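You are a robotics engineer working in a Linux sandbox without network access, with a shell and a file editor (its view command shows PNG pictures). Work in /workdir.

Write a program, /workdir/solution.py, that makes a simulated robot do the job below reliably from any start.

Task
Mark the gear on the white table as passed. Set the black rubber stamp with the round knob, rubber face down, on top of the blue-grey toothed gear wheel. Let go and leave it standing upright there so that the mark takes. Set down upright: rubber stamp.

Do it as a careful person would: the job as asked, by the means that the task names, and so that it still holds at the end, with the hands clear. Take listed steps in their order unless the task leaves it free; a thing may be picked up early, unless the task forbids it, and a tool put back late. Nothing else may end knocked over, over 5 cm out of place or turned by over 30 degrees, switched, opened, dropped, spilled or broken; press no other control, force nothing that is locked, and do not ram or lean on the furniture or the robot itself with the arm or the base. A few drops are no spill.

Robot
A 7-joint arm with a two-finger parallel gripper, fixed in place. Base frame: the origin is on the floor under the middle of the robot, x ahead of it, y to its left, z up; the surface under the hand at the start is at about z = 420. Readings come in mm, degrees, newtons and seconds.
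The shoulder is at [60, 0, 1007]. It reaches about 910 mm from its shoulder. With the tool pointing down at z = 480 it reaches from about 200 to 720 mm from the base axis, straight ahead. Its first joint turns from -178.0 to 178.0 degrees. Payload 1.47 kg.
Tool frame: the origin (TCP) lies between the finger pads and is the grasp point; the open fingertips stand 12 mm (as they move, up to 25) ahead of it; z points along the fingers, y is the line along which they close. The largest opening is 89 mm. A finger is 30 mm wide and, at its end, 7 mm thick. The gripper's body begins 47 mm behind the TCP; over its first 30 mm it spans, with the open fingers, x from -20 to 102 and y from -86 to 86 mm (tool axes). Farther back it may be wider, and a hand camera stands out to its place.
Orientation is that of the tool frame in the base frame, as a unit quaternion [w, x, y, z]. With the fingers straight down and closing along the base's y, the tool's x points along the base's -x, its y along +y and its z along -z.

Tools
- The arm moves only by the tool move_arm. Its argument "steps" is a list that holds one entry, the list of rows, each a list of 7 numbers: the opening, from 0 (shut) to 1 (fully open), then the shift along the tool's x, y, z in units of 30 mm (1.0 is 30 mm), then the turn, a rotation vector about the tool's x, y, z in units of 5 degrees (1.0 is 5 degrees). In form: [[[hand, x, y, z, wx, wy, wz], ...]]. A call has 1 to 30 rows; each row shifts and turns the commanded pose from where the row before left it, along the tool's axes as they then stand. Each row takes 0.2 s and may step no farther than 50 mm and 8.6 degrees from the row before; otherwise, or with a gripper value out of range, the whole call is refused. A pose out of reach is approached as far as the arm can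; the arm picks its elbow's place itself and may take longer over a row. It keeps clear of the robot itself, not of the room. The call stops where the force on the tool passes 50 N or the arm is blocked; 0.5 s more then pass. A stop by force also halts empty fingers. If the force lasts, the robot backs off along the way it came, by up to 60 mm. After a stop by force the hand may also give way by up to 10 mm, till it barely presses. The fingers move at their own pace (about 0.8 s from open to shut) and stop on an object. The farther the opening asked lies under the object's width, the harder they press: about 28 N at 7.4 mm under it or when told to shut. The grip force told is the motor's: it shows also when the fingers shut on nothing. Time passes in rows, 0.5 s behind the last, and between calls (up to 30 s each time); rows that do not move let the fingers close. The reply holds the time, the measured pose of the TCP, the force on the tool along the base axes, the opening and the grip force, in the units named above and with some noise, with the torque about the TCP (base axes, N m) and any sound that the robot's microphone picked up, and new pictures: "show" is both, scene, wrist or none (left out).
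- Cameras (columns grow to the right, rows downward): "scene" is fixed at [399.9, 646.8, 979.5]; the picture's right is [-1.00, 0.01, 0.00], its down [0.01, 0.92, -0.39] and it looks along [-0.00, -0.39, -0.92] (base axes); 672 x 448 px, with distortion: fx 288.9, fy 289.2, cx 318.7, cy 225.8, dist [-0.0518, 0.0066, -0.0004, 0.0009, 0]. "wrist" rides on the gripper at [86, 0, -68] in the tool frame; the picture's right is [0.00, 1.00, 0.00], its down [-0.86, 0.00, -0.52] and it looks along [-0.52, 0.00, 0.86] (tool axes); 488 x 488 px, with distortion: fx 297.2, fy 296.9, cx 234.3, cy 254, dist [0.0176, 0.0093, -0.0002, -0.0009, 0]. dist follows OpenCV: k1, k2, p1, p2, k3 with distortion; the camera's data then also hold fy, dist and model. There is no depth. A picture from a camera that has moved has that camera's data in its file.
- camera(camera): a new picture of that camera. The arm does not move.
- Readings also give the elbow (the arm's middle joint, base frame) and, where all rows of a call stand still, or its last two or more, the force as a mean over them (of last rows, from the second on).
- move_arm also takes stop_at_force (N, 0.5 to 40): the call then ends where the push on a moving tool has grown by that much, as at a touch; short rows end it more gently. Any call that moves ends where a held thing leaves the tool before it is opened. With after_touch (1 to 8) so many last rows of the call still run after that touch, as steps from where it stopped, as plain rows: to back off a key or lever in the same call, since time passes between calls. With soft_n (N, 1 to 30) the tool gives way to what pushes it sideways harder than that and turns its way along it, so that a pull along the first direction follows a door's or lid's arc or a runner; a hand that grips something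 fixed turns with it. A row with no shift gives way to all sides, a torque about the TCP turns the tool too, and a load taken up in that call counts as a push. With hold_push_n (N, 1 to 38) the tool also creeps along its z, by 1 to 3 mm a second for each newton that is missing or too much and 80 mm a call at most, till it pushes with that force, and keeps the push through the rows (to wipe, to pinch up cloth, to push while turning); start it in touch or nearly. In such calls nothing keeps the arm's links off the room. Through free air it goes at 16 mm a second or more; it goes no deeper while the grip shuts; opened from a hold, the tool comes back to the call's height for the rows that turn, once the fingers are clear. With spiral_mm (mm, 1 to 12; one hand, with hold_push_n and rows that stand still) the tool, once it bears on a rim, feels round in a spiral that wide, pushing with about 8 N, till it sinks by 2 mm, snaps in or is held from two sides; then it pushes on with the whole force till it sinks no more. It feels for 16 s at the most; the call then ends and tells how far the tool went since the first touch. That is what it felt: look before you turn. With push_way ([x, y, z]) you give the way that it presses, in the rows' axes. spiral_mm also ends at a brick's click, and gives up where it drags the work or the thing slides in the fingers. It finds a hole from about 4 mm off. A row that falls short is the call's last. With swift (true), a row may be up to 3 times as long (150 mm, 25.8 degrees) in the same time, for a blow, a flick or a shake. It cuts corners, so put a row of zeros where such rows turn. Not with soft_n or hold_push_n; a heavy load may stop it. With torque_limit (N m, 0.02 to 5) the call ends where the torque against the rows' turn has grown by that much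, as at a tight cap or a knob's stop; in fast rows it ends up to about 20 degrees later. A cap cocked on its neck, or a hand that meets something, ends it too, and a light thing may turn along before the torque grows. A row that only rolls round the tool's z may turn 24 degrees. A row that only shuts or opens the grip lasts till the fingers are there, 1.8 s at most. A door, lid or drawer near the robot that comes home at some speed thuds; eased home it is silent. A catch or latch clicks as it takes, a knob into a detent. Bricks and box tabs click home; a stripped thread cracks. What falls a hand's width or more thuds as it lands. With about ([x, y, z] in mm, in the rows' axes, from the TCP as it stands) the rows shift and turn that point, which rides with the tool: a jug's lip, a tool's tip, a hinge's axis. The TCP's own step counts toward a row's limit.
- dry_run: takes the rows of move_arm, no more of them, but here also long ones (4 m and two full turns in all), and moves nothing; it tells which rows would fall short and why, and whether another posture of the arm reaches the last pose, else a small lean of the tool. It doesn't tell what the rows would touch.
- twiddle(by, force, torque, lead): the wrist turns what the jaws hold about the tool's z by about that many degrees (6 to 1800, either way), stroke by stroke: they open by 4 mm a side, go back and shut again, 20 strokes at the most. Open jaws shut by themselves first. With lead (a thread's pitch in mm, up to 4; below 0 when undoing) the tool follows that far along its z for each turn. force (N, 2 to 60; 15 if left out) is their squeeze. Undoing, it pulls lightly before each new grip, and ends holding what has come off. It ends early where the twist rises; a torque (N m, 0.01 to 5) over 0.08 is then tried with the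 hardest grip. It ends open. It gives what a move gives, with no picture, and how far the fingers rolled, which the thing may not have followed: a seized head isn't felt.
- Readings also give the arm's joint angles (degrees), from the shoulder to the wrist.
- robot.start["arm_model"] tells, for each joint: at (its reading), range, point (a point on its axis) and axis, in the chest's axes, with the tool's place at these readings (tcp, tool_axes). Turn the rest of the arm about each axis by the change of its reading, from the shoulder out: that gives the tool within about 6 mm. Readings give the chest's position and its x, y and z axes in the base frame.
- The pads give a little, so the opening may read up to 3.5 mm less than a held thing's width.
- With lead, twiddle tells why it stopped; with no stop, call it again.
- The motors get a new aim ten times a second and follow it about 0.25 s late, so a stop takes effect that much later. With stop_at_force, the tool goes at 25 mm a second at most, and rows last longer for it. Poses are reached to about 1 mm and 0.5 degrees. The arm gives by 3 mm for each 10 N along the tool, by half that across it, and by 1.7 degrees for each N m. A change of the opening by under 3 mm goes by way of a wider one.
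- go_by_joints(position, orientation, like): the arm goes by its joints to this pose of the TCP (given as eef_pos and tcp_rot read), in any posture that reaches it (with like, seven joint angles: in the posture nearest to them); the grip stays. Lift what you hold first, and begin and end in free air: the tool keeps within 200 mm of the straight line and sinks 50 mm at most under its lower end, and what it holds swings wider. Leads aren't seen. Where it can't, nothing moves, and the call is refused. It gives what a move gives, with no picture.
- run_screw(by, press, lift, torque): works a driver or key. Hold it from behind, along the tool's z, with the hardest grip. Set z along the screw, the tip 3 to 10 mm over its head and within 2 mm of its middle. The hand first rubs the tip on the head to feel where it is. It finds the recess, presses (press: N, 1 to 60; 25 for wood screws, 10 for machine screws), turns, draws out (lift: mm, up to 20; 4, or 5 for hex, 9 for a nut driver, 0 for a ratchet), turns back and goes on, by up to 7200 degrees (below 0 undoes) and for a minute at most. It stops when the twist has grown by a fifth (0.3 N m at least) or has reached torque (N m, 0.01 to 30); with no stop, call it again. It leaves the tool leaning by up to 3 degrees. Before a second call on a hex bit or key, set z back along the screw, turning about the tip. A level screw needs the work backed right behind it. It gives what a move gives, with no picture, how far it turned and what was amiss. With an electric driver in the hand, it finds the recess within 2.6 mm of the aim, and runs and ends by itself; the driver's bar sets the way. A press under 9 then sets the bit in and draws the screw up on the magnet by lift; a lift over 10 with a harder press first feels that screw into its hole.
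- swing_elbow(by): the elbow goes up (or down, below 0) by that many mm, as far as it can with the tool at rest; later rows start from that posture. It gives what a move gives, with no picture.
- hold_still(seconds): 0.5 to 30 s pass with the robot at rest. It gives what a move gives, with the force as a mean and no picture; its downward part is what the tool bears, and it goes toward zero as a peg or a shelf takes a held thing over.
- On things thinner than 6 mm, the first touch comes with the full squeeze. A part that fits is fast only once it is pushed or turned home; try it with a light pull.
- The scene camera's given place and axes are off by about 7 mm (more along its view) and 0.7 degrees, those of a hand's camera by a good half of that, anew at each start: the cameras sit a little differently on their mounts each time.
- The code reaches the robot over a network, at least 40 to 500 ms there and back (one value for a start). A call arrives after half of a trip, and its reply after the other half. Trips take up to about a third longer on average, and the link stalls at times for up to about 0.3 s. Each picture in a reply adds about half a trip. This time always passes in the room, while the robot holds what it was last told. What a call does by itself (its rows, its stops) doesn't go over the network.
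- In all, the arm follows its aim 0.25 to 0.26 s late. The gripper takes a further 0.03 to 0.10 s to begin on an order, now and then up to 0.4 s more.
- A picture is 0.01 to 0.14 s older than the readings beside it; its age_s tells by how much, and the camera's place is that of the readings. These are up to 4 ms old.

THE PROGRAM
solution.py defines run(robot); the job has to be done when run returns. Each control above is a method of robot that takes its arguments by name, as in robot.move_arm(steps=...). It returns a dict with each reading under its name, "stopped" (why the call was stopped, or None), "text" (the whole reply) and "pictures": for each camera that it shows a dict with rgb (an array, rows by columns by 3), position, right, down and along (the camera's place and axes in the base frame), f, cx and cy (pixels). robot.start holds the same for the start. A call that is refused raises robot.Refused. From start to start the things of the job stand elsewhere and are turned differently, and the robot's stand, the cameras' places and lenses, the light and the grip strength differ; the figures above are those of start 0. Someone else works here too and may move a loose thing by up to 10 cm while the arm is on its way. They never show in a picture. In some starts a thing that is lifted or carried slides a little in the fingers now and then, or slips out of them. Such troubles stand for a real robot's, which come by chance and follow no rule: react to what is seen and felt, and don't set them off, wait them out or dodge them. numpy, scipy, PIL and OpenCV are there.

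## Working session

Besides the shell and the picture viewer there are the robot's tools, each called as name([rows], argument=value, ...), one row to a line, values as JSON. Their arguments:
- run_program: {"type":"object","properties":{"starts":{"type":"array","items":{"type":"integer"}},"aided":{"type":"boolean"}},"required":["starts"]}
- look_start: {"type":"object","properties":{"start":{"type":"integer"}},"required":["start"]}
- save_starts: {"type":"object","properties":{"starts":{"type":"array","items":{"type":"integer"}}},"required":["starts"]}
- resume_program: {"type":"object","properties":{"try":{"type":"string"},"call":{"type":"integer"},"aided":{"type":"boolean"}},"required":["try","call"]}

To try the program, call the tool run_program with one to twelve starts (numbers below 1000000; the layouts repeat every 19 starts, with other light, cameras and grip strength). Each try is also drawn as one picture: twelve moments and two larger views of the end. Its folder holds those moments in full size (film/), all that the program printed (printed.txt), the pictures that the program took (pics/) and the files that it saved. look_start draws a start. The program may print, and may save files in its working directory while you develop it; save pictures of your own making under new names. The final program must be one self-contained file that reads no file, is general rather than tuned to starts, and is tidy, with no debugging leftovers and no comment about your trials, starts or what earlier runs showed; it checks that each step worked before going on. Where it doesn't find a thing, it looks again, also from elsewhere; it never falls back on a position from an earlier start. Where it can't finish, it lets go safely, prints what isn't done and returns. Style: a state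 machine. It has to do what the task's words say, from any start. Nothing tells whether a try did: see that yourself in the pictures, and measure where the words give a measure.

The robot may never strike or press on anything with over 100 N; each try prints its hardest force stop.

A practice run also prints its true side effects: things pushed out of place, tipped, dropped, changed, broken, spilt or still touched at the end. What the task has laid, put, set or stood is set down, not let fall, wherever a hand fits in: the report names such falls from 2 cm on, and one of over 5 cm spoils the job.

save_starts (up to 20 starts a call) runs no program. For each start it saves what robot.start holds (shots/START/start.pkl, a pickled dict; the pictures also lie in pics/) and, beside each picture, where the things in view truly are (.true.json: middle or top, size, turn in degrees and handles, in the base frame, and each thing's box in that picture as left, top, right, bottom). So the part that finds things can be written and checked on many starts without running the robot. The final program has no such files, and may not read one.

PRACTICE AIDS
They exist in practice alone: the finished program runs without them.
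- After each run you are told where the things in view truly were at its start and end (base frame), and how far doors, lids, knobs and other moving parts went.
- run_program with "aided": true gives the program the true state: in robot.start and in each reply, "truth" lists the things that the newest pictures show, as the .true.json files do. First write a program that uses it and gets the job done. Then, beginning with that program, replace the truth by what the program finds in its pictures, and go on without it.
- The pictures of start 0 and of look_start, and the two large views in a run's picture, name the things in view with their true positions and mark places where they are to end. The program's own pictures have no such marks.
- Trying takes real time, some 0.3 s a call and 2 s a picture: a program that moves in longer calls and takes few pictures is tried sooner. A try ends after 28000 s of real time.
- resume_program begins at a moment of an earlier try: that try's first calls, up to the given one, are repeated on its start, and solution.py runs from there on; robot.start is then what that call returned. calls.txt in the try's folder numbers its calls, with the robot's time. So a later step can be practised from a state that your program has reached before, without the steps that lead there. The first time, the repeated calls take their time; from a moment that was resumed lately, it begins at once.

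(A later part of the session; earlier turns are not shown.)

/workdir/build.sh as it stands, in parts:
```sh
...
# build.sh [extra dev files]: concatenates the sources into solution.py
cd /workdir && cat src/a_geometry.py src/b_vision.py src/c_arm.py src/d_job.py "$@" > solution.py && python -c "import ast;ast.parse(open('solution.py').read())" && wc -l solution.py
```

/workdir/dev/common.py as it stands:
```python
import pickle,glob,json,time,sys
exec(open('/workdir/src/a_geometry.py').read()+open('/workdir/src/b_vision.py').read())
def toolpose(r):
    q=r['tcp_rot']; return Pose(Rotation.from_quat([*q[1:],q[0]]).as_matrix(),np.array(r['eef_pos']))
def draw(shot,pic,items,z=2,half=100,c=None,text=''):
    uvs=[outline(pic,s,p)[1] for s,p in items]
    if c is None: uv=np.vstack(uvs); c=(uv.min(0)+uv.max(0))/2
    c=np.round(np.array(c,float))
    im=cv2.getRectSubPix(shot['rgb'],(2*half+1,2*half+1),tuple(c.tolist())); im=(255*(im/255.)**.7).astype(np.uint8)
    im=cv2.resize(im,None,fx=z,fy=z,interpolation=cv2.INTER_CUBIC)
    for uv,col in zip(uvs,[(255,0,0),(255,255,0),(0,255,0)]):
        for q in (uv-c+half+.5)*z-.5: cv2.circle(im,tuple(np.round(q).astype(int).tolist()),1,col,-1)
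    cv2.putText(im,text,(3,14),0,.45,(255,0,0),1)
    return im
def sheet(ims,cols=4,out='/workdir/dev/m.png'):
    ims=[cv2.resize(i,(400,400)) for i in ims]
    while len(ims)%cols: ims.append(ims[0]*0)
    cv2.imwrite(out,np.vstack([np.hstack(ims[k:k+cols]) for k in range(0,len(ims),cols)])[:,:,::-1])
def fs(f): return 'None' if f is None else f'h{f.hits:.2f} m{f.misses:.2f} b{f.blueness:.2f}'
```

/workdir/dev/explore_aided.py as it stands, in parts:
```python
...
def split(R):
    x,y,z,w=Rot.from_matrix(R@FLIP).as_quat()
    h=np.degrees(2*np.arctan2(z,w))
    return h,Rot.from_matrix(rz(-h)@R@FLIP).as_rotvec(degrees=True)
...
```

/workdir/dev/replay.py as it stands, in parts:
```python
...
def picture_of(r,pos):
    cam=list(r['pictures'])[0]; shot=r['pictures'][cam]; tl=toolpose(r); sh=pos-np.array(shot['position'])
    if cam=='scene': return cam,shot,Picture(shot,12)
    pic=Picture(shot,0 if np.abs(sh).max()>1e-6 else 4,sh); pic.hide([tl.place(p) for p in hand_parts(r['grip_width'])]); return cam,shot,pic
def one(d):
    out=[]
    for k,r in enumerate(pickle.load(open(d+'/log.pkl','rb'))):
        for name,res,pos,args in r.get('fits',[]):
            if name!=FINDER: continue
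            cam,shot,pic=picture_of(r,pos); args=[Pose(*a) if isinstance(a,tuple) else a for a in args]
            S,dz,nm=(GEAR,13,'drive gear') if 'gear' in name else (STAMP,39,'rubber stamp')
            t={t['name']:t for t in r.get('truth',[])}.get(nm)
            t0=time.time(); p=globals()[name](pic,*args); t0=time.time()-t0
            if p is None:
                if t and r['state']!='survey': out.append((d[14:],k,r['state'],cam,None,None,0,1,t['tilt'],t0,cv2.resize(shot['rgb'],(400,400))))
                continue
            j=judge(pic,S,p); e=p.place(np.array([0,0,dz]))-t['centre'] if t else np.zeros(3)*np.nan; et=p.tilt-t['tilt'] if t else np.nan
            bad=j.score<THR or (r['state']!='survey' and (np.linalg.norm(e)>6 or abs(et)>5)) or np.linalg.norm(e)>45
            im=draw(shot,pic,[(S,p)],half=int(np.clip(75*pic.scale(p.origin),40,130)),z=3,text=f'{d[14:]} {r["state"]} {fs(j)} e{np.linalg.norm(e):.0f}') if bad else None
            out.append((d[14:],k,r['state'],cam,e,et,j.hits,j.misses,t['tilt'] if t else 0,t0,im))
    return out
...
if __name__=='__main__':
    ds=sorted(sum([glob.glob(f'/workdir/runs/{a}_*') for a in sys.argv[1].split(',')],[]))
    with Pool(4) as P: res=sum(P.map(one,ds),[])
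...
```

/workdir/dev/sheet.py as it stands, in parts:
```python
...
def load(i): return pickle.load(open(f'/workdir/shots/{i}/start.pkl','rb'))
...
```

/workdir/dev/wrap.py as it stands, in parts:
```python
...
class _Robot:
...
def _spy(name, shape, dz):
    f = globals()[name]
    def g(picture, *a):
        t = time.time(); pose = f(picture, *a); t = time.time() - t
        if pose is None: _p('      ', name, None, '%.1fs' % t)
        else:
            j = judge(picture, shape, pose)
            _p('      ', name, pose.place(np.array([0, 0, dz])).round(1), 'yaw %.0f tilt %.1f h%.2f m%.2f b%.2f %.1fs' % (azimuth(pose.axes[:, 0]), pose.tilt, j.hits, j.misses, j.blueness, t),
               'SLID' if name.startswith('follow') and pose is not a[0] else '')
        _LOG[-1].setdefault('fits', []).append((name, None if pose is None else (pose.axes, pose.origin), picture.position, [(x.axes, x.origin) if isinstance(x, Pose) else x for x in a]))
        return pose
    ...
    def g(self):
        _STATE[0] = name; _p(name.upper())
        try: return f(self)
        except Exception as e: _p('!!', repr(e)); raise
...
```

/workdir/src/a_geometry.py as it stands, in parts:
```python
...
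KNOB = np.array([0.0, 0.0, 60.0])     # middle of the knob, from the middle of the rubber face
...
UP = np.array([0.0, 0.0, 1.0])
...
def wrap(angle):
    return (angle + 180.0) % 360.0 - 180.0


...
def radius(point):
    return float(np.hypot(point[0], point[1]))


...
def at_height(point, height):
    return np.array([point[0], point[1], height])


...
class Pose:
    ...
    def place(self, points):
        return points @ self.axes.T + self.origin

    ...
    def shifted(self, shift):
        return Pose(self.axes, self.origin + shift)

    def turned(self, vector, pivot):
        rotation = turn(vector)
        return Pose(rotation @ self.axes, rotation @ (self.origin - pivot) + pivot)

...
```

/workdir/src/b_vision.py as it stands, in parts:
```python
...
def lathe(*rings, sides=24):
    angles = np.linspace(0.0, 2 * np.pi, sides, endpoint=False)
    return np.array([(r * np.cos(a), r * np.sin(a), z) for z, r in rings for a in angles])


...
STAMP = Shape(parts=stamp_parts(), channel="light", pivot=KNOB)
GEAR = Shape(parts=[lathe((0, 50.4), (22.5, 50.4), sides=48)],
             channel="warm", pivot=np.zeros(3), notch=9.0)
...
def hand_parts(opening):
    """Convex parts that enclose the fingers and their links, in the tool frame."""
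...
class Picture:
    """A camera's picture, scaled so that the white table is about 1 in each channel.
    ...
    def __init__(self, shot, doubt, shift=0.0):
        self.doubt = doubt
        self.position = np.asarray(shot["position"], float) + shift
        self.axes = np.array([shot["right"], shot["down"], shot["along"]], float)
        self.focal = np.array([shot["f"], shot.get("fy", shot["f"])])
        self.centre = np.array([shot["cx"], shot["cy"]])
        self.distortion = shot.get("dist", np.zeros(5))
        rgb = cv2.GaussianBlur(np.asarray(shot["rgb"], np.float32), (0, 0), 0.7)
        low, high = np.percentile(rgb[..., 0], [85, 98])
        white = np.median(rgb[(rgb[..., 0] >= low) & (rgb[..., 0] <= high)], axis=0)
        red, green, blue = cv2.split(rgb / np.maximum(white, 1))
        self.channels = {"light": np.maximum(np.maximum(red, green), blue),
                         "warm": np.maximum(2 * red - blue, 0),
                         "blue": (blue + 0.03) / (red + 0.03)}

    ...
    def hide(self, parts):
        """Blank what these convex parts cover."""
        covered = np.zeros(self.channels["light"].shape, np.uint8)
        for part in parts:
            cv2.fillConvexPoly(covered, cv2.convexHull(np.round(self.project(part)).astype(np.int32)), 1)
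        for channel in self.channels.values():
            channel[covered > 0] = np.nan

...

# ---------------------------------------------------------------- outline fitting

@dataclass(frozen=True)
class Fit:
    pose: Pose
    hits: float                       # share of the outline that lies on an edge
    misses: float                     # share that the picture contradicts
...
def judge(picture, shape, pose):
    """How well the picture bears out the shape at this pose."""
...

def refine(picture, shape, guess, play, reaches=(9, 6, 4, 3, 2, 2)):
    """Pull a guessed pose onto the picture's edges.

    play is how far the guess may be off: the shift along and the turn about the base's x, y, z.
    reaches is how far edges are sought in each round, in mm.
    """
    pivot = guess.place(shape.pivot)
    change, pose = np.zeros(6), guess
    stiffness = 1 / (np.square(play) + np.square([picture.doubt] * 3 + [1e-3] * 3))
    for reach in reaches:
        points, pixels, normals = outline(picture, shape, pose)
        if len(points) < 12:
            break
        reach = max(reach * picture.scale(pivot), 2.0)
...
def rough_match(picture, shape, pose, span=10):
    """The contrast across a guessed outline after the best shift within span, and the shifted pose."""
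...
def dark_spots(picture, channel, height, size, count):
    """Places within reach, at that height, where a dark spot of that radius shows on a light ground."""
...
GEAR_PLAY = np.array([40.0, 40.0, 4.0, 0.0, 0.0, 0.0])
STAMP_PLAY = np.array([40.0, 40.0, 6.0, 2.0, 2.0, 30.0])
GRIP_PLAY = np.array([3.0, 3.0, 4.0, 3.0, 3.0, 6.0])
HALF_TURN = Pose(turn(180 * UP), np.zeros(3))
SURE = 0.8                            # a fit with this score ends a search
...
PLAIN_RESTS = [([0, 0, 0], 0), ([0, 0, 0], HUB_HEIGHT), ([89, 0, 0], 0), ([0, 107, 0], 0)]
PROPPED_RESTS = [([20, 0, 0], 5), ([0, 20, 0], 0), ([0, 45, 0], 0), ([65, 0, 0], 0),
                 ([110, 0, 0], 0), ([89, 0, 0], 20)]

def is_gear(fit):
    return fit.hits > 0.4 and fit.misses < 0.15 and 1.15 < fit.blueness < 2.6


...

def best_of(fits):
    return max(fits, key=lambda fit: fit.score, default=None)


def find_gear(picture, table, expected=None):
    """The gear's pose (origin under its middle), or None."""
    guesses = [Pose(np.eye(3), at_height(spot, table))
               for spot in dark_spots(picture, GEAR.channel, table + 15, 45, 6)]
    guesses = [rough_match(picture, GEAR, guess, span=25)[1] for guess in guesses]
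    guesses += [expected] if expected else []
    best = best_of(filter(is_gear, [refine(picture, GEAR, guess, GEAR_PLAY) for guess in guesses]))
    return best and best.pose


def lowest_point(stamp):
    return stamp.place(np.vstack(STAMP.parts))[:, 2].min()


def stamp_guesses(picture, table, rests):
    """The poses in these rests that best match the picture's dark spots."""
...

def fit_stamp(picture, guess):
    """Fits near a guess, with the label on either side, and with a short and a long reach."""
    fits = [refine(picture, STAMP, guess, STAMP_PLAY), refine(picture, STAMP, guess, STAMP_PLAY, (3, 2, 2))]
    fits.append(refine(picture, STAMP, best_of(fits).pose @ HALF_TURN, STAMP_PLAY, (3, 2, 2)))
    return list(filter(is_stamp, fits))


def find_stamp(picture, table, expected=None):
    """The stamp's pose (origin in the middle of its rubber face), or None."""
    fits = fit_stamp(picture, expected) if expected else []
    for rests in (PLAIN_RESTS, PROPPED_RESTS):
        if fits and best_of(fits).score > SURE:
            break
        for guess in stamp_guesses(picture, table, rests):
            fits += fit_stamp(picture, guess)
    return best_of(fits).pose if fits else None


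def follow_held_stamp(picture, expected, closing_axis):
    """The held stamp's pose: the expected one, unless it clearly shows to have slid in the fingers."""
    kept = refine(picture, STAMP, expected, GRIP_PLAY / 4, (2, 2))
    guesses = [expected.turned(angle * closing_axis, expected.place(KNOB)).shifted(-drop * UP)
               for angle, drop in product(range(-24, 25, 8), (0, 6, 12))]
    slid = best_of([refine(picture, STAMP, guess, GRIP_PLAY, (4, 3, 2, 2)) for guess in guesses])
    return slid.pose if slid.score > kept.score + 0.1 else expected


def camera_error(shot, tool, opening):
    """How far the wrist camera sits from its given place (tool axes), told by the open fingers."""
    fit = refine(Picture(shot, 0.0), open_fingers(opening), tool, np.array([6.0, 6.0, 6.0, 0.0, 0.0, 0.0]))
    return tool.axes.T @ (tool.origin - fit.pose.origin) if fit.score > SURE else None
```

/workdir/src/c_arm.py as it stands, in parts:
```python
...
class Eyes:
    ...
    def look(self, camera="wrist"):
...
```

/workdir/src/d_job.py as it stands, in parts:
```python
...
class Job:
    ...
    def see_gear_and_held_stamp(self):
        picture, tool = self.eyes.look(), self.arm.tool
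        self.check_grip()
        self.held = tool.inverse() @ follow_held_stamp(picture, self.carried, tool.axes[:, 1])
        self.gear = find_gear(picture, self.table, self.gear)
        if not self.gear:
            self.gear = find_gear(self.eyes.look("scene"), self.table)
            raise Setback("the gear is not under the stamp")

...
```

View /workdir/dev/m.png

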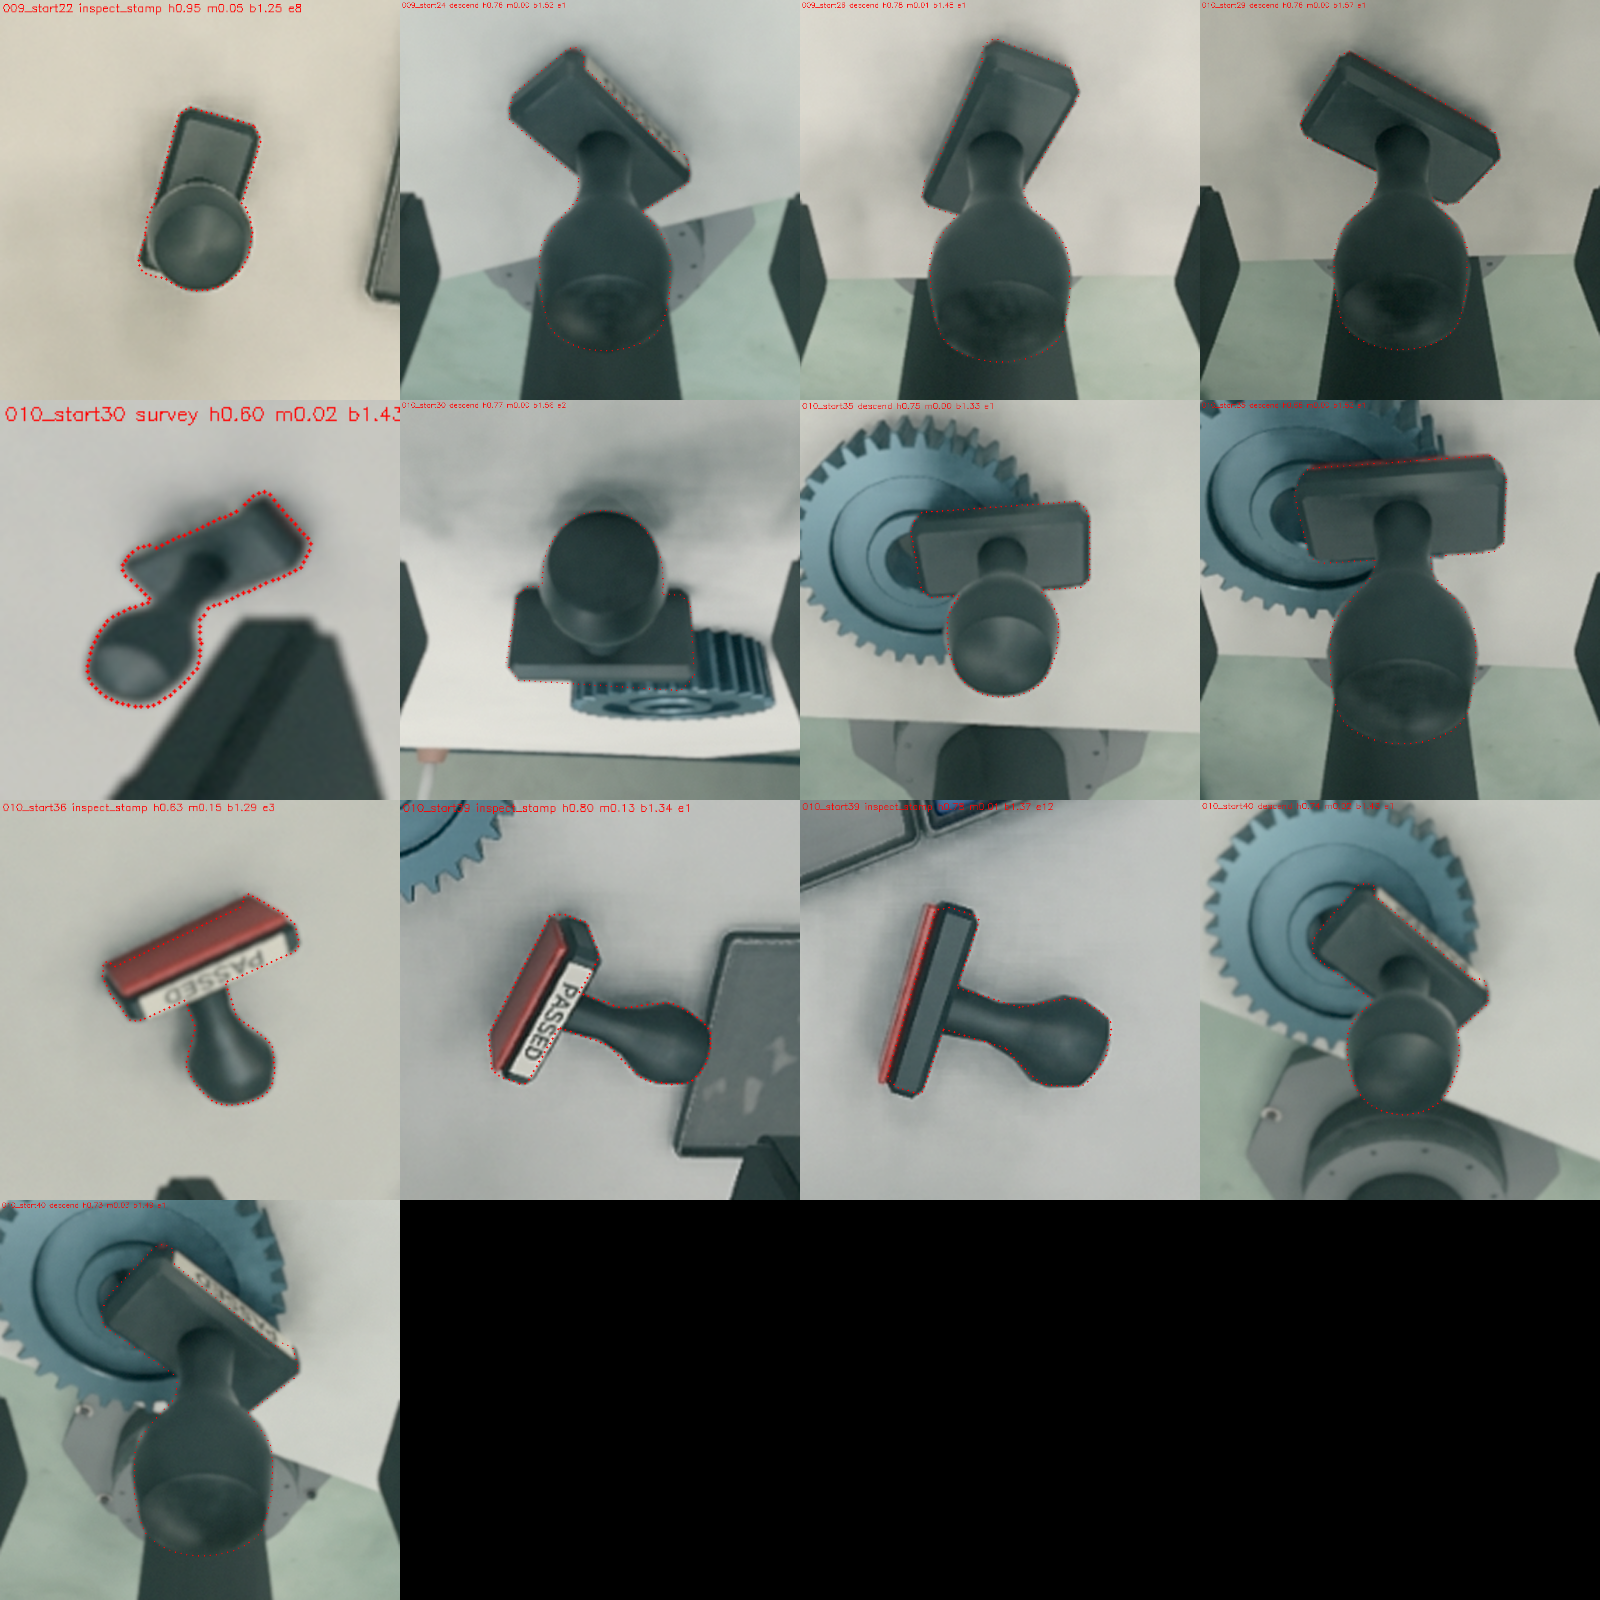

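```bash
cd /workdir && python - <<'E'
s=open('src/b_vision.py').read()
s=s.replace('"light": np.maximum(np.maximum(red, green), blue),','"light": np.maximum(green, blue),')
a=s.index("def fit_stamp("); b=s.index("def find_stamp(")
s=s[:a]+'''def fit_stamp(picture, guess):
    """Plausible fits near a guess, with the label on either side."""
    near = best_of([refine(picture, STAMP, guess, STAMP_PLAY, reaches) for reaches in (FAR_FIRST, NEAR_ONLY)]).pose
    fits = [refine(picture, STAMP, pose, STAMP_PLAY, NEAR_ONLY) for pose in (near, near @ HALF_TURN)]
    return list(filter(is_stamp, fits))


'''+s[b:]
s=s.replace("def refine(picture, shape, guess, play, reaches=(9, 6, 4, 3, 2, 2)):","def refine(picture, shape, guess, play, reaches=FAR_FIRST):")
s=s.replace('''# ---------------------------------------------------------------- outline fitting

''','''# ---------------------------------------------------------------- outline fitting

FAR_FIRST, NEAR_ONLY = (9, 6, 4, 3, 2, 2), (3, 2, 2)     # how far edges are sought, round by round


''')
s=s.replace('''    play is how far the guess may be off: the shift along and the turn about the base's x, y, z.
    reaches is how far edges are sought in each round, in mm.
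''','''    play is how far the guess may be off: the shift along and the turn about the base's x, y, z.
''')
a=s.index("    kept = refine("); b=s.index("def camera_error(")
s=s[:a]+'''    kept = refine(picture, STAMP, expected, GRIP_PLAY / 4, NEAR_ONLY)
    ahead = np.cross(closing_axis, UP)
    guesses = [expected.turned(angle * closing_axis, expected.place(KNOB)).shifted(x * ahead + z * UP)
               for angle, x, z in product((-18, -9, 0, 9, 18), (-7, 0, 7), (-7, 0, 7))]
    fits = [refine(picture, STAMP, guess, GRIP_PLAY, NEAR_ONLY) for guess in guesses]
    slid = max(fits, key=lambda fit: fit.score - 0.005 * np.linalg.norm(fit.pose.origin - expected.origin))
    return slid.pose if slid.score > kept.score + 0.08 else expected


'''+s[b:]
open('src/b_vision.py','w').write(s)
E
cat > dev/t_false.py <<'E'
"""best false fits: the true thing is blanked out of the picture"""
exec(open('/workdir/dev/common.py').read())
from multiprocessing import Pool
is_stamp=lambda f:f.hits>.4 and f.misses<.25 and f.blueness<1.9
is_gear=lambda f:f.hits>.3 and f.misses<.2 and 1.1<f.blueness<2.7
def one(i):
    d=pickle.load(open(f'shots/{i}/start.pkl','rb')); out=[]
    T={t['name']:t for t in json.load(open(f'shots/{i}/pics/000_scene.true.json'))['things']}
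    for cam in('scene','wrist'):
        for name,fn,S,R in(('drive gear',find_gear,GEAR,85),('rubber stamp',find_stamp,STAMP,70)):
            pic=Picture(d['pictures'][cam],12 if cam=='scene' else 4)
            if cam=='wrist': pic.hide([toolpose(d).place(p) for p in hand_parts(89)])
            c=np.array(T[name]['centre'])
            if (c-pic.position)@pic.axes[2]>120: pic.hide([lathe((-R*.7,R),(R*.7,R))+c])
            p=fn(pic,420)
            if p is not None:
                j=judge(pic,S,p); out.append((i,cam,name,j.hits,j.misses,j.blueness,p.tilt,draw(d['pictures'][cam],pic,[(S,p)],z=4,half=50,text=f'{i} {cam} {name[:5]} {fs(j)}')))
    return out
if __name__=='__main__':
    with Pool(2) as P: res=sum(P.map(one,range(38)),[])
    ims=[]
    for n in('drive gear','rubber stamp'):
        rr=sorted([r for r in res if r[2]==n],key=lambda r:r[4]-r[3]); print(n,len(rr))
        for r in rr[:22]: print(r[:2],np.round(r[3:7],2))
        ims+=[r[7] for r in rr[:8]]
    sheet(ims)
E
export OMP_NUM_THREADS=1; time python dev/t_false.py
```

```text
drive gear 47
(27, 'scene') [0.58 0.08 1.78 0.  ]
(9, 'scene') [0.65 0.16 1.84 0.  ]
(2, 'scene') [0.49 0.01 1.13 0.  ]
(14, 'scene') [0.63 0.17 1.6  0.  ]
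(28, 'scene') [0.56 0.11 1.35 0.  ]
(24, 'scene') [0.45 0.   1.32 0.  ]
(20, 'scene') [0.49 0.04 1.15 0.  ]
(1, 'wrist') [0.47 0.02 2.68 0.  ]
(31, 'scene') [0.61 0.17 1.61 0.  ]
(26, 'wrist') [0.46 0.03 2.22 0.  ]
(36, 'scene') [0.54 0.11 1.75 0.  ]
(29, 'scene') [0.51 0.08 1.57 0.  ]
(19, 'scene') [0.46 0.03 1.32 0.  ]
(4, 'scene') [0.53 0.12 1.89 0.  ]
(10, 'wrist') [0.42 0.01 2.45 0.  ]
(24, 'wrist') [0.43 0.02 2.09 0.  ]
(5, 'scene') [0.45 0.05 1.37 0.  ]
(35, 'scene') [0.4  0.02 1.34 0.  ]
(35, 'wrist') [0.41 0.04 2.29 0.  ]
(17, 'wrist') [0.4  0.02 2.48 0.  ]
(15, 'wrist') [0.4  0.03 2.31 0.  ]
(37, 'scene') [0.55 0.18 1.37 0.  ]
rubber stamp 55
(14, 'scene') [ 0.7   0.    1.27 65.05]
(12, 'wrist') [ 0.7   0.    1.3  45.42]
(16, 'scene') [ 0.66  0.    1.29 64.92]
(36, 'scene') [ 0.72  0.08  1.15 19.56]
(24, 'scene') [ 0.62  0.    1.23 89.11]
(17, 'scene') [ 0.6   0.    1.15 19.99]
(32, 'scene') [6.0000e-01 2.0000e-02 1.5600e+00 1.0698e+02]
(0, 'scene') [0.59 0.02 1.39 1.02]
(20, 'scene') [ 0.56  0.    1.22 44.87]
(27, 'scene') [ 0.56  0.    1.07 64.86]
(4, 'scene') [5.9000e-01 2.0000e-02 1.2800e+00 1.0702e+02]
(8, 'scene') [ 0.55  0.    1.41 45.01]
(10, 'scene') [ 0.56  0.02  1.33 19.89]
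(30, 'scene') [ 0.52  0.    1.34 64.94]
(37, 'scene') [5.500e-01 2.000e-02 1.020e+00 6.496e+01]
(23, 'scene') [ 0.57  0.06  0.98 19.84]
(9, 'scene') [ 0.51  0.    1.35 45.01]
(5, 'scene') [6.1000e-01 1.0000e-01 1.3600e+00 1.0686e+02]
(7, 'scene') [5.6000e-01 6.0000e-02 1.1000e+00 1.0967e+02]
(3, 'scene') [ 0.54  0.06  0.94 20.01]
(15, 'scene') [ 0.52  0.03  1.48 20.69]
(29, 'scene') [ 0.48  0.    1.27 65.  ]
real	1m54.722s
user	3m34.147s
sys	0m0.:00s
```

View /workdir/dev/m.png

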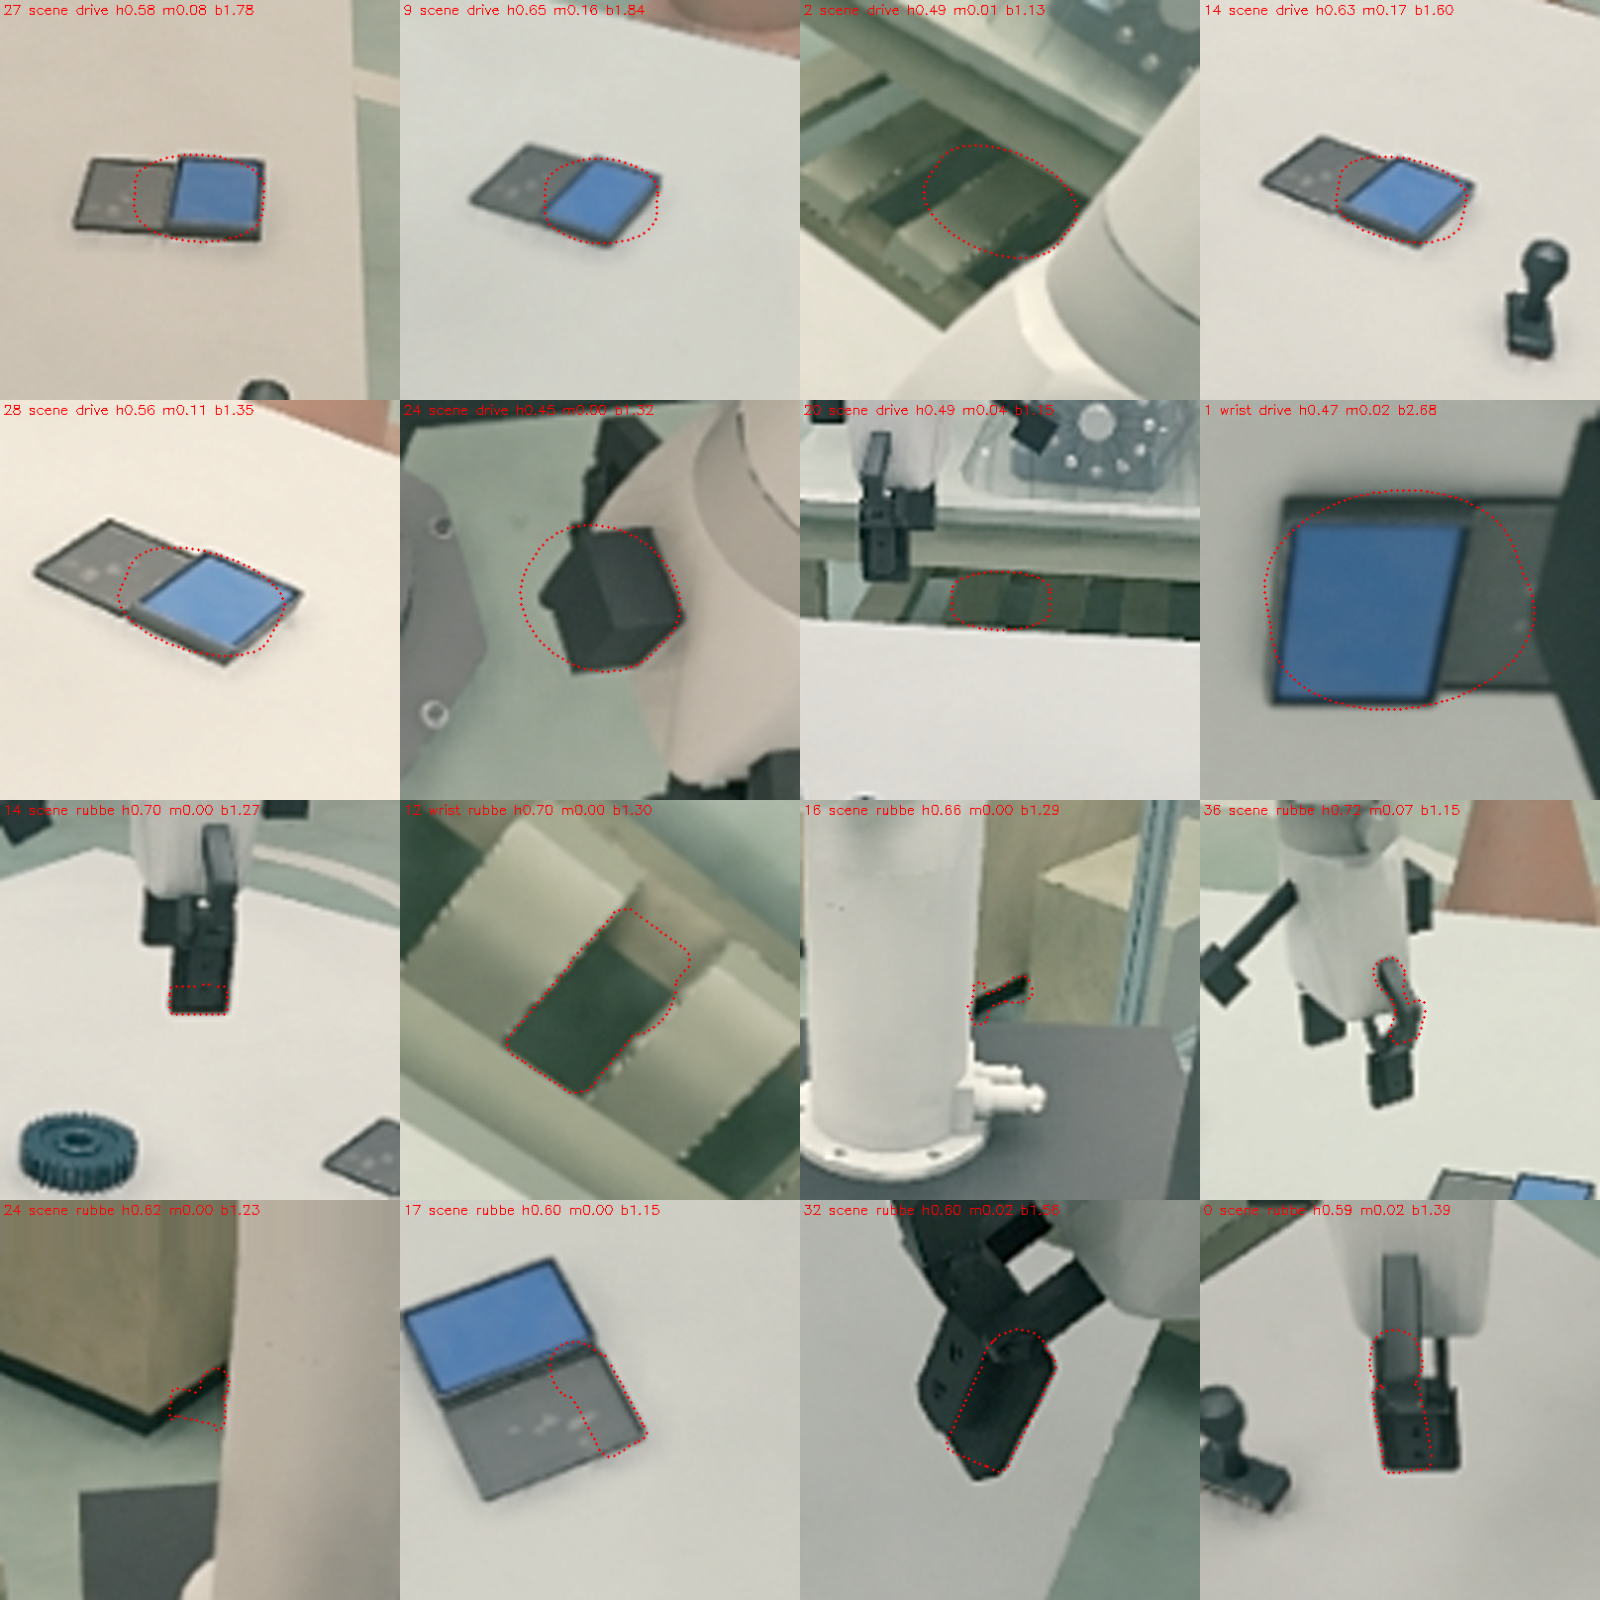

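```bash
cd /workdir && python - <<'E'
s=open('src/b_vision.py').read()
a=s.index("def is_gear("); b=s.index("def lowest_point(")
s=s[:a]+'''def best_of(fits):
    return max(fits, key=lambda fit: fit.score, default=None)


def find_gear(picture, table, expected=None, least_hits=0.68):
    """The gear's pose (origin under its middle), or None."""
    guesses = [Pose(np.eye(3), at_height(spot, table))
               for spot in dark_spots(picture, GEAR.channel, table + 15, 45, 6)]
    guesses = [rough_match(picture, GEAR, guess, span=25)[1] for guess in guesses]
    guesses += [expected] if expected else []
    fits = [refine(picture, GEAR, guess, GEAR_PLAY) for guess in guesses]
    best = best_of(fit for fit in fits if fit.hits > least_hits and fit.misses < 0.1 and 1.15 < fit.blueness < 2.7)
    return best and best.pose


'''+s[b:]
a=s.index("def fit_stamp("); b=s.index("def follow_held_stamp(")
s=s[:a]+'''def fit_stamp(picture, guess):
    """Fits near a guess, with the label on either side."""
    near = best_of(refine(picture, STAMP, guess, STAMP_PLAY, reaches) for reaches in (FAR_FIRST, NEAR_ONLY)).pose
    fits = [refine(picture, STAMP, pose, STAMP_PLAY, NEAR_ONLY) for pose in (near, near @ HALF_TURN)]
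    return [fit for fit in fits if fit.misses < 0.2 and fit.blueness < 1.9]


def find_stamp(picture, table, expected=None):
    """The stamp's pose (origin in the middle of its rubber face), or None.

    Less of its outline has to show if it is just where it was expected.
    """
    def plausible(fit):
        as_expected = expected and np.linalg.norm(fit.pose.place(KNOB) - expected.place(KNOB)) < 10
        return fit.hits > (0.5 if as_expected else 0.72)

    best = best_of(filter(plausible, fit_stamp(picture, expected))) if expected else None
    for rests in (PLAIN_RESTS, PROPPED_RESTS):
        if best and best.score > SURE:
            break
        fits = [fit for guess in stamp_guesses(picture, table, rests) for fit in fit_stamp(picture, guess)]
        best = best_of(filter(plausible, fits + ([best] if best else [])))
    return best and best.pose


'''+s[b:]
open('src/b_vision.py','w').write(s)
s=open('src/d_job.py').read()
s=s.replace("        self.gear = find_gear(picture, self.table, self.gear)\n        if not self.gear:\n            self.gear = find_gear(self.eyes.look(\"scene\")","        self.gear = find_gear(picture, self.table, self.gear, least_hits=0.45)\n        if not self.gear:\n            self.gear = find_gear(self.eyes.look(\"scene\")")
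open('src/d_job.py','w').write(s)
s=open('dev/wrap.py').read()
s=s.replace("def g(picture, *a):\n","def g(picture, *a, **k):\n        a = a + tuple(k.values())\n")
open('dev/wrap.py','w').write(s)
E
export OMP_NUM_THREADS=1; time python dev/replay.py 008,009,010 find_stamp 0.75
cat > dev/t_scene.py <<'E'
exec(open('/workdir/dev/common.py').read())
from multiprocessing import Pool
np.set_printoptions(suppress=True)
def one(i):
    out=[]
    d=pickle.load(open(f'shots/{i}/start.pkl','rb'))
    T={t['name']:t for t in json.load(open(f'shots/{i}/pics/000_scene.true.json'))['things']}
    for cam in('scene','wrist'):
        if cam=='scene': pic=Picture(d['pictures'][cam],12)
        else:
            tl=toolpose(d); ce=camera_error(d['pictures'][cam],tl,d['grip_width'])
            pic=Picture(d['pictures'][cam],0 if ce is not None else 4,tl.axes@ce if ce is not None else 0); pic.hide([tl.place(p) for p in hand_parts(d['grip_width'])])
        for name,fn,S,dz in(('drive gear',find_gear,GEAR,13),('rubber stamp',find_stamp,STAMP,39)):
            p=fn(pic,420); c=np.array(T[name]['centre'])
            if p is None: out.append((i,cam,name,None)); continue
            j=judge(pic,S,p); out.append((i,cam,name,[np.linalg.norm((p.place(np.array([0,0,dz]))-c)[:2]),p.tilt,j.hits,j.misses,j.blueness]))
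    return out
if __name__=='__main__':
    with Pool(2) as P: res=sum(P.map(one,sorted(int(p.split('/')[1]) for p in glob.glob('shots/*'))),[])
    st={}
    for i,cam,name,v in res:
        if (v is None and cam=='scene') or (v and (v[0]>45 or v[1]>20)): print('BAD',i,cam,name,v and np.round(v,2))
        elif v: st.setdefault((cam,name),[]).append(v)
    for k,v in st.items(): print(k,len(v)); print(np.percentile(v,[0,10,50,90,100],axis=0).round(2).T)
E
time python dev/t_scene.py
```

```text
009_start22 17 inspect_stamp wrist [1.1 1.7 7.3] 2.0 h0.95 m0.05 tilt 0
010_start35 25 descend wrist [0.1 0.7 0.9] 0.5 h0.61 m0.00 tilt 0
010_start36 21 inspect_stamp wrist [-0.3 -2.  -1.4] -0.5 h0.84 m0.15 tilt 89
010_start39 20 inspect_stamp wrist [-0.2  0.3  0.9] 0.3 h0.82 m0.13 tilt 89
010_start39 36 descend wrist [-0.6 -0.7  2.4] -5.2 h0.99 m0.01 tilt 89
010_start40 23 descend wrist [ 0.  -0.8  0.1] 0.6 h0.74 m0.02 tilt 0
010_start40 25 descend wrist [ 0.  -0.9  0.3] 0.6 h0.73 m0.03 tilt 0
('descend', 'wrist', 'lying') 10 xy,z,tilt,h,m,t: [0.58 0.99 1.33] [-1.64  0.17  2.38] [0.11 2.17 5.2 ] [0.75 0.92 0.99] [0.   0.01 0.02] [0.03 0.06 6.31]
('descend', 'wrist', 'up') 82 xy,z,tilt,h,m,t: [0.05 0.59 1.93] [-1.58  0.35  1.4 ] [0.07 0.38 0.87] [0.61 1.   1.  ] [0.   0.   0.03] [0.02 0.07 7.5 ]
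('inspect_stamp', 'wrist', 'lying') 5 xy,z,tilt,h,m,t: [0.36 1.82 2.88] [-1.8  -1.31  0.94] [0.28 0.53 2.98] [0.82 0.9  0.99] [0.   0.03 0.15] [0.99 2.82 5.19]
('inspect_stamp', 'wrist', 'up') 41 xy,z,tilt,h,m,t: [0.12 0.81 2.85] [-3.54 -0.23  7.34] [0.03 0.32 2.03] [0.81 1.   1.  ] [0.   0.   0.05] [0.02 0.07 2.89]
('survey', 'scene', 'up') 6 xy,z,tilt,h,m,t: [ 5.62 10.86 15.22] [-6.03  7.53 17.18] [0.03 0.29 0.73] [0.98 1.   1.  ] [0. 0. 0.] [1.47 1.97 2.38]
('survey', 'wrist', 'up') 20 xy,z,tilt,h,m,t: [0.92 2.56 5.19] [-4.9  -0.75  3.97] [0.05 0.48 1.14] [0.8  0.99 1.  ] [0.   0.   0.05] [1.21 2.23 2.83]
('verify', 'wrist', 'up') 27 xy,z,tilt,h,m,t: [0.06 0.86 2.84] [-4.44 -0.26  1.37] [0.03 0.41 2.16] [0.81 0.92 0.97] [0.   0.   0.03] [0.03 0.06 0.12]
BAD 58 scene drive gear None
('scene', 'drive gear') 58
[[ 1.3   3.31 12.62 27.84 44.42]
 [ 0.    0.    0.    0.    0.  ]
 [ 0.75  1.    1.    1.    1.  ]
 [ 0.    0.    0.    0.    0.01]
 [ 1.3   1.46  1.7   1.93  2.33]]
('scene', 'rubber stamp') 59
[[ 2.21  3.46 11.53 20.22 32.72]
 [ 0.03  0.21  0.34  0.78  1.86]
 [ 0.86  0.95  1.    1.    1.  ]
 [ 0.    0.    0.    0.02  0.05]
 [ 1.14  1.22  1.33  1.43  1.56]]
('wrist', 'rubber stamp') 43
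[[0.22 0.9  2.51 4.45 6.76]
 [0.11 0.22 0.54 1.1  1.77]
 [0.73 0.86 0.99 1.   1.  ]
 [0.   0.   0.   0.01 0.02]
 [1.21 1.26 1.37 1.44 1.54]]
('wrist', 'drive gear') 24
[[0.17 1.02 2.78 4.29 5.34]
 [0.   0.   0.   0.   0.  ]
 [0.71 0.84 1.   1.   1.  ]
 [0.   0.   0.   0.   0.  ]
 [1.47 1.5  1.65 1.89 2.01]]
real	0m55.077s
user	1m44.363s
sys	0m0.853s

real	1m21.875s
user	2m36.894s
sys	0m0.800s
```

```bash
cd /workdir && cat > dev/t_follow.py <<'E'
import sys; sys.argv+=['x','x']
src=open('/workdir/dev/replay.py').read()
exec(src[:src.index('def one(d)')])
def one(d):
    out=[]; rng=np.random.default_rng(int(d.split('start')[1]))
    for k,r in enumerate(pickle.load(open(d+'/log.pkl','rb'))):
        for name,res,pos,args in r.get('fits',[]):
            if name!='follow_held_stamp': continue
            cam,shot,pic=picture_of(r,pos); exp=Pose(*args[0]); ax=args[1]
            t={t['name']:t for t in r['truth']}['rubber stamp']; foot=np.array(t['centre'])-[0,0,39]
            true=Pose(exp.axes,foot); ah=np.cross(ax,UP)
            for kind,e in (('real',exp),('shift',true.shifted(rng.uniform(-10,10)*ah+rng.uniform(-10,10)*UP)),('tilt',true.turned(rng.choice([-1,1])*rng.uniform(6,20)*ax,true.place(KNOB))),('yaw',true.turned(rng.choice([-1,1])*rng.uniform(5,20)*UP,true.place(KNOB)))):
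                p=follow_held_stamp(pic,e,ax)
                out.append((kind,d[14:],k,radius(e.origin-foot),radius(p.origin-foot),p.origin[2]-foot[2],p.tilt,p is not e))
    return out
if __name__=='__main__':
    ds=sorted(sum([glob.glob(f'/workdir/runs/{a}_*') for a in sys.argv[1].split(',')],[]))
    with Pool(2) as P: res=sum(P.map(one,ds),[])
    for kind in('real','shift','tilt','yaw'):
        v=np.array([r[3:] for r in res if r[0]==kind],float); print(kind,len(v),'changed',v[:,4].mean().round(2))
        for n,c in zip(('xy before','xy after','|z|','tilt'),np.abs(v.T)): print('   ',n,np.percentile(c,[50,90,97,100]).round(1))
        print('   worst',[(r[1],r[2],round(r[3]),round(r[4])) for r in sorted([r for r in res if r[0]==kind],key=lambda r:-r[4])[:4]])
E
export OMP_NUM_THREADS=1; time python dev/t_follow.py 008,009,010
```

```text
real 57 changed 0.04
    xy before [0.7 1.1 1.4 1.5]
    xy after [0.6 1.2 1.5 5.6]
    |z| [0.6 1.5 2.5 5.6]
    tilt [ 0.2  0.4  0.5 11.3]
   worst [('010_start37', 30, 1, 6), ('010_start38', 30, 2, 2), ('010_start38', 32, 1, 1), ('009_start23', 15, 1, 1)]
shift 57 changed 0.75
    xy before [ 5.6  9.3  9.8 10. ]
    xy after [1.4 5.2 7.3 8.5]
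    |z| [1.4 5.  8.3 9.5]
    tilt [ 1.1  6.5 11.  18.3]
   worst [('010_start29', 30, 10, 8), ('010_start37', 30, 1, 8), ('010_start31', 45, 9, 7), ('008_start14', 15, 7, 7)]
tilt 57 changed 0.84
    xy before [13.1 18.9 19.8 20.2]
    xy after [ 1.   8.4 12.  13.1]
    |z| [0.9 2.7 5.2 6.6]
    tilt [ 1.9  9.7 12.6 18.7]
   worst [('009_start18', 17, 13, 13), ('008_start15', 16, 13, 13), ('009_start17', 16, 12, 12), ('009_start27', 17, 11, 11)]
yaw 57 changed 0.68
    xy before [0.  0.1 0.1 0.1]
    xy after [0.8 3.3 7.2 8.7]
    |z| [0.4 1.9 2.8 6.8]
    tilt [ 1.   4.8  8.9 10.5]
   worst [('010_start37', 30, 0, 9), ('009_start25', 18, 0, 8), ('010_start35', 31, 0, 7), ('009_start18', 15, 0, 5)]
real	0m35.976s
user	1m5.328s
sys	0m0.259s
```

```bash
cd /workdir && sed -n '/^RECOVER/,$p' runs/010_start37/trace.txt | sed -n '/^GRIP/,/^VERIFY/p' | cut -c1-190; sed -n '/^GRIP/,/^SET_DOWN/p' runs/009_start27/trace.txt | cut -c1-190
cat > dev/slides.py <<'E'
import sys,glob,pickle,numpy as np
from scipy.spatial.transform import Rotation as Ro
n=0
for d in sorted(sum([glob.glob(f'/workdir/runs/{a}_*') for a in sys.argv[1:]],[])):
    ref=None
    for r in pickle.load(open(d+'/log.pkl','rb')):
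        s={t['name']:t for t in r.get('truth',[])}.get('rubber stamp')
        if not(s and r['gripper_force']>8 and r['grip_width']>8): ref=None; continue
        q=r['tcp_rot']; R=Ro.from_quat([*q[1:],q[0]]).as_matrix(); rel=R.T@(np.array(s['centre'])-r['eef_pos']); yaw=s['yaw']-np.degrees(np.arctan2(-R[0,1],R[1,1]))
        if ref is None: n+=1
        elif s['tilt']<30 and ref[2]<30 and (np.linalg.norm(rel-ref[0])>2.6 or abs((yaw-ref[1]+180)%360-180)>2.6 or abs(s['tilt']-ref[2])>2):
            print(d[14:],r.get('state'),r['clock'],(rel-ref[0]).round(1),'yaw',round((yaw-ref[1]+180)%360-180),'tilt',ref[2],s['tilt'],'w',ref[3],r['grip_width'])
        ref=(rel,yaw,s['tilt'],r['grip_width'])
print(n,'grips')
E
python dev/slides.py 004 008 009 010
```

```text
GRIP
   51.5 3 n [231 425 481] w 30.6 23.4 F [0.3, 0.1, -0.3] q [ 70  68   0 109   7   2   0] ('S', [231.0, 425.0, 459.0], -41.0, 0) ('G', [103.0, 522.0, 433.0])   
LIFT
   53.1 4 n [231 425 528] w 30.6 22.7 F [-0.6, 0.3, -1.3] q [ 70  59  -1 116   7   5   1] ('S', [231.0, 425.0, 506.0], -41.0, 0) ('G', [103.0, 522.0, 433.0])   
CARRY
   56.7 11 n [106 522 524] w 30.1 22.7 F [0.1, 0.2, -0.7] q [ 86  65   0 101   3  14   4] ('S', [105.0, 522.0, 509.0], -26.0, 1) ('G', [103.0, 522.0, 433.0])   
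ALIGN
   57.9 1 w [106 522 524] w 30.1 22.7 F [0.0, 0.1, -0.1] q [ 86  65   0 101   3  14   4] ('S', [106.0, 522.0, 509.0], -26.0, 1) ('G', [103.0, 522.0, 433.0])   
       follow_held_stamp [106.3 521.2 508.8] yaw 154 tilt 0.2 h0.40 m0.04 b1.43 0.2s SLID
       find_gear [104.4 521.6 433.9] yaw 0 tilt 0.0 h0.69 m0.00 b1.63 0.1s 
SET_DOWN
   62.0 17 n [105 522 500] w 30.1 23.2 F [-0.5, -0.5, 0.4] q [86 69  0 98  3 13  4] ('S', [105.0, 522.0, 485.0], -26.0, 0) ('G', [103.0, 522.0, 433.0]) stopped in row 14: the force on the to
   63.2 1 w [105 522 500] w 30.1 23.0 F [0.5, 0.7, 0.0] q [86 69  0 98  3 13  4] ('S', [105.0, 522.0, 485.0], -26.0, 0) ('G', [103.0, 522.0, 433.0])   
       follow_held_stamp [104.9 521.  484.9] yaw 154 tilt 0.2 h0.31 m0.00 b1.51 0.3s 
       find_gear [104.  521.5 434.2] yaw 0 tilt 0.0 h0.69 m0.01 b1.75 0.1s 
   65.7 3 n [105 522 500] w 88.7 0.0 F [-0.3, 0.7, -0.2] q [86 69  0 98  3 13  4] ('S', [105.0, 522.0, 485.0], -26.0, 0) ('G', [103.0, 522.0, 433.0])   
   67.8 6 n [106 521 600] w 88.7 0.0 F [-1.5, -0.2, -0.1] q [ 86  52  -1 109   2  18   5] ('S', [105.0, 522.0, 485.0], -26.0, 0) ('G', [103.0, 522.0, 433.0])   
VERIFY
GRIP
   24.7 3 n [530 -26 484] w 30.6 19.8 F [0.6, -0.2, 0.7] q [ 20  72 -16 101  65  17 -47] ('S', [530.0, -26.0, 459.0], -49.0, 0) ('G', [441.0, 321.0, 433.0])   
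LIFT
   26.2 4 n [530 -26 528] w 30.6 19.5 F [1.7, -0.2, -0.3] q [ 22  64 -18 108  63  18 -46] ('S', [529.0, -26.0, 499.0], -48.0, 0) ('G', [441.0, 321.0, 433.0])   
CARRY
   31.8 24 n [442 321 528] w 30.6 19.8 F [0.1, -0.5, -1.0] q [ 60  65 -15 104  50  18 -31] ('S', [442.0, 320.0, 498.0], -9.0, 0) ('G', [441.0, 321.0, 433.0])   
ALIGN
   32.5 1 w [442 321 527] w 30.6 20.0 F [0.1, 1.2, -0.8] q [ 60  65 -16 103  50  18 -31] ('S', [442.0, 321.0, 498.0], -9.0, 0) ('G', [441.0, 321.0, 433.0])   
       follow_held_stamp [441.4 321.  498.8] yaw 171 tilt 0.4 h0.43 m0.00 b1.52 0.2s SLID
       find_gear [440.3 321.3 434.1] yaw 0 tilt 0.0 h0.70 m0.01 b1.59 0.1s 
SET_DOWN
004_start16 None 20.9 [-0.5 -0.2  0. ] yaw 6 tilt 0 1 w 31.0 30.7
004_start7 None 15.8 [ 0.3 -0.  -0.7] yaw 3 tilt 1 1 w 31.2 31.0
004_start8 None 27.4 [ 0.1 -0.1  0.4] yaw -4 tilt 0 1 w 31.2 30.6
008_start13 lift 21.5 [-1.5  0.3  3.3] yaw -2 tilt 0 1 w 31.1 31.1
009_start20 carry 33.1 [ 0.6  0.4 -0.1] yaw -4 tilt 0 0 w 31.2 30.8
009_start26 carry 33.9 [ 0.  -0.9  2. ] yaw 7 tilt 0 0 w 31.4 30.3
009_start27 lift 26.2 [-0.3 -0.3  5. ] yaw 1 tilt 0 0 w 30.6 30.6
010_start37 carry 56.7 [-0.2 -0.7 -7.4] yaw -2 tilt 0 1 w 30.6 30.1
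010_start39 lift 35.2 [-0.4  0.7 -0.9] yaw -5 tilt 0 1 w 31.2 30.8
60 grips
```

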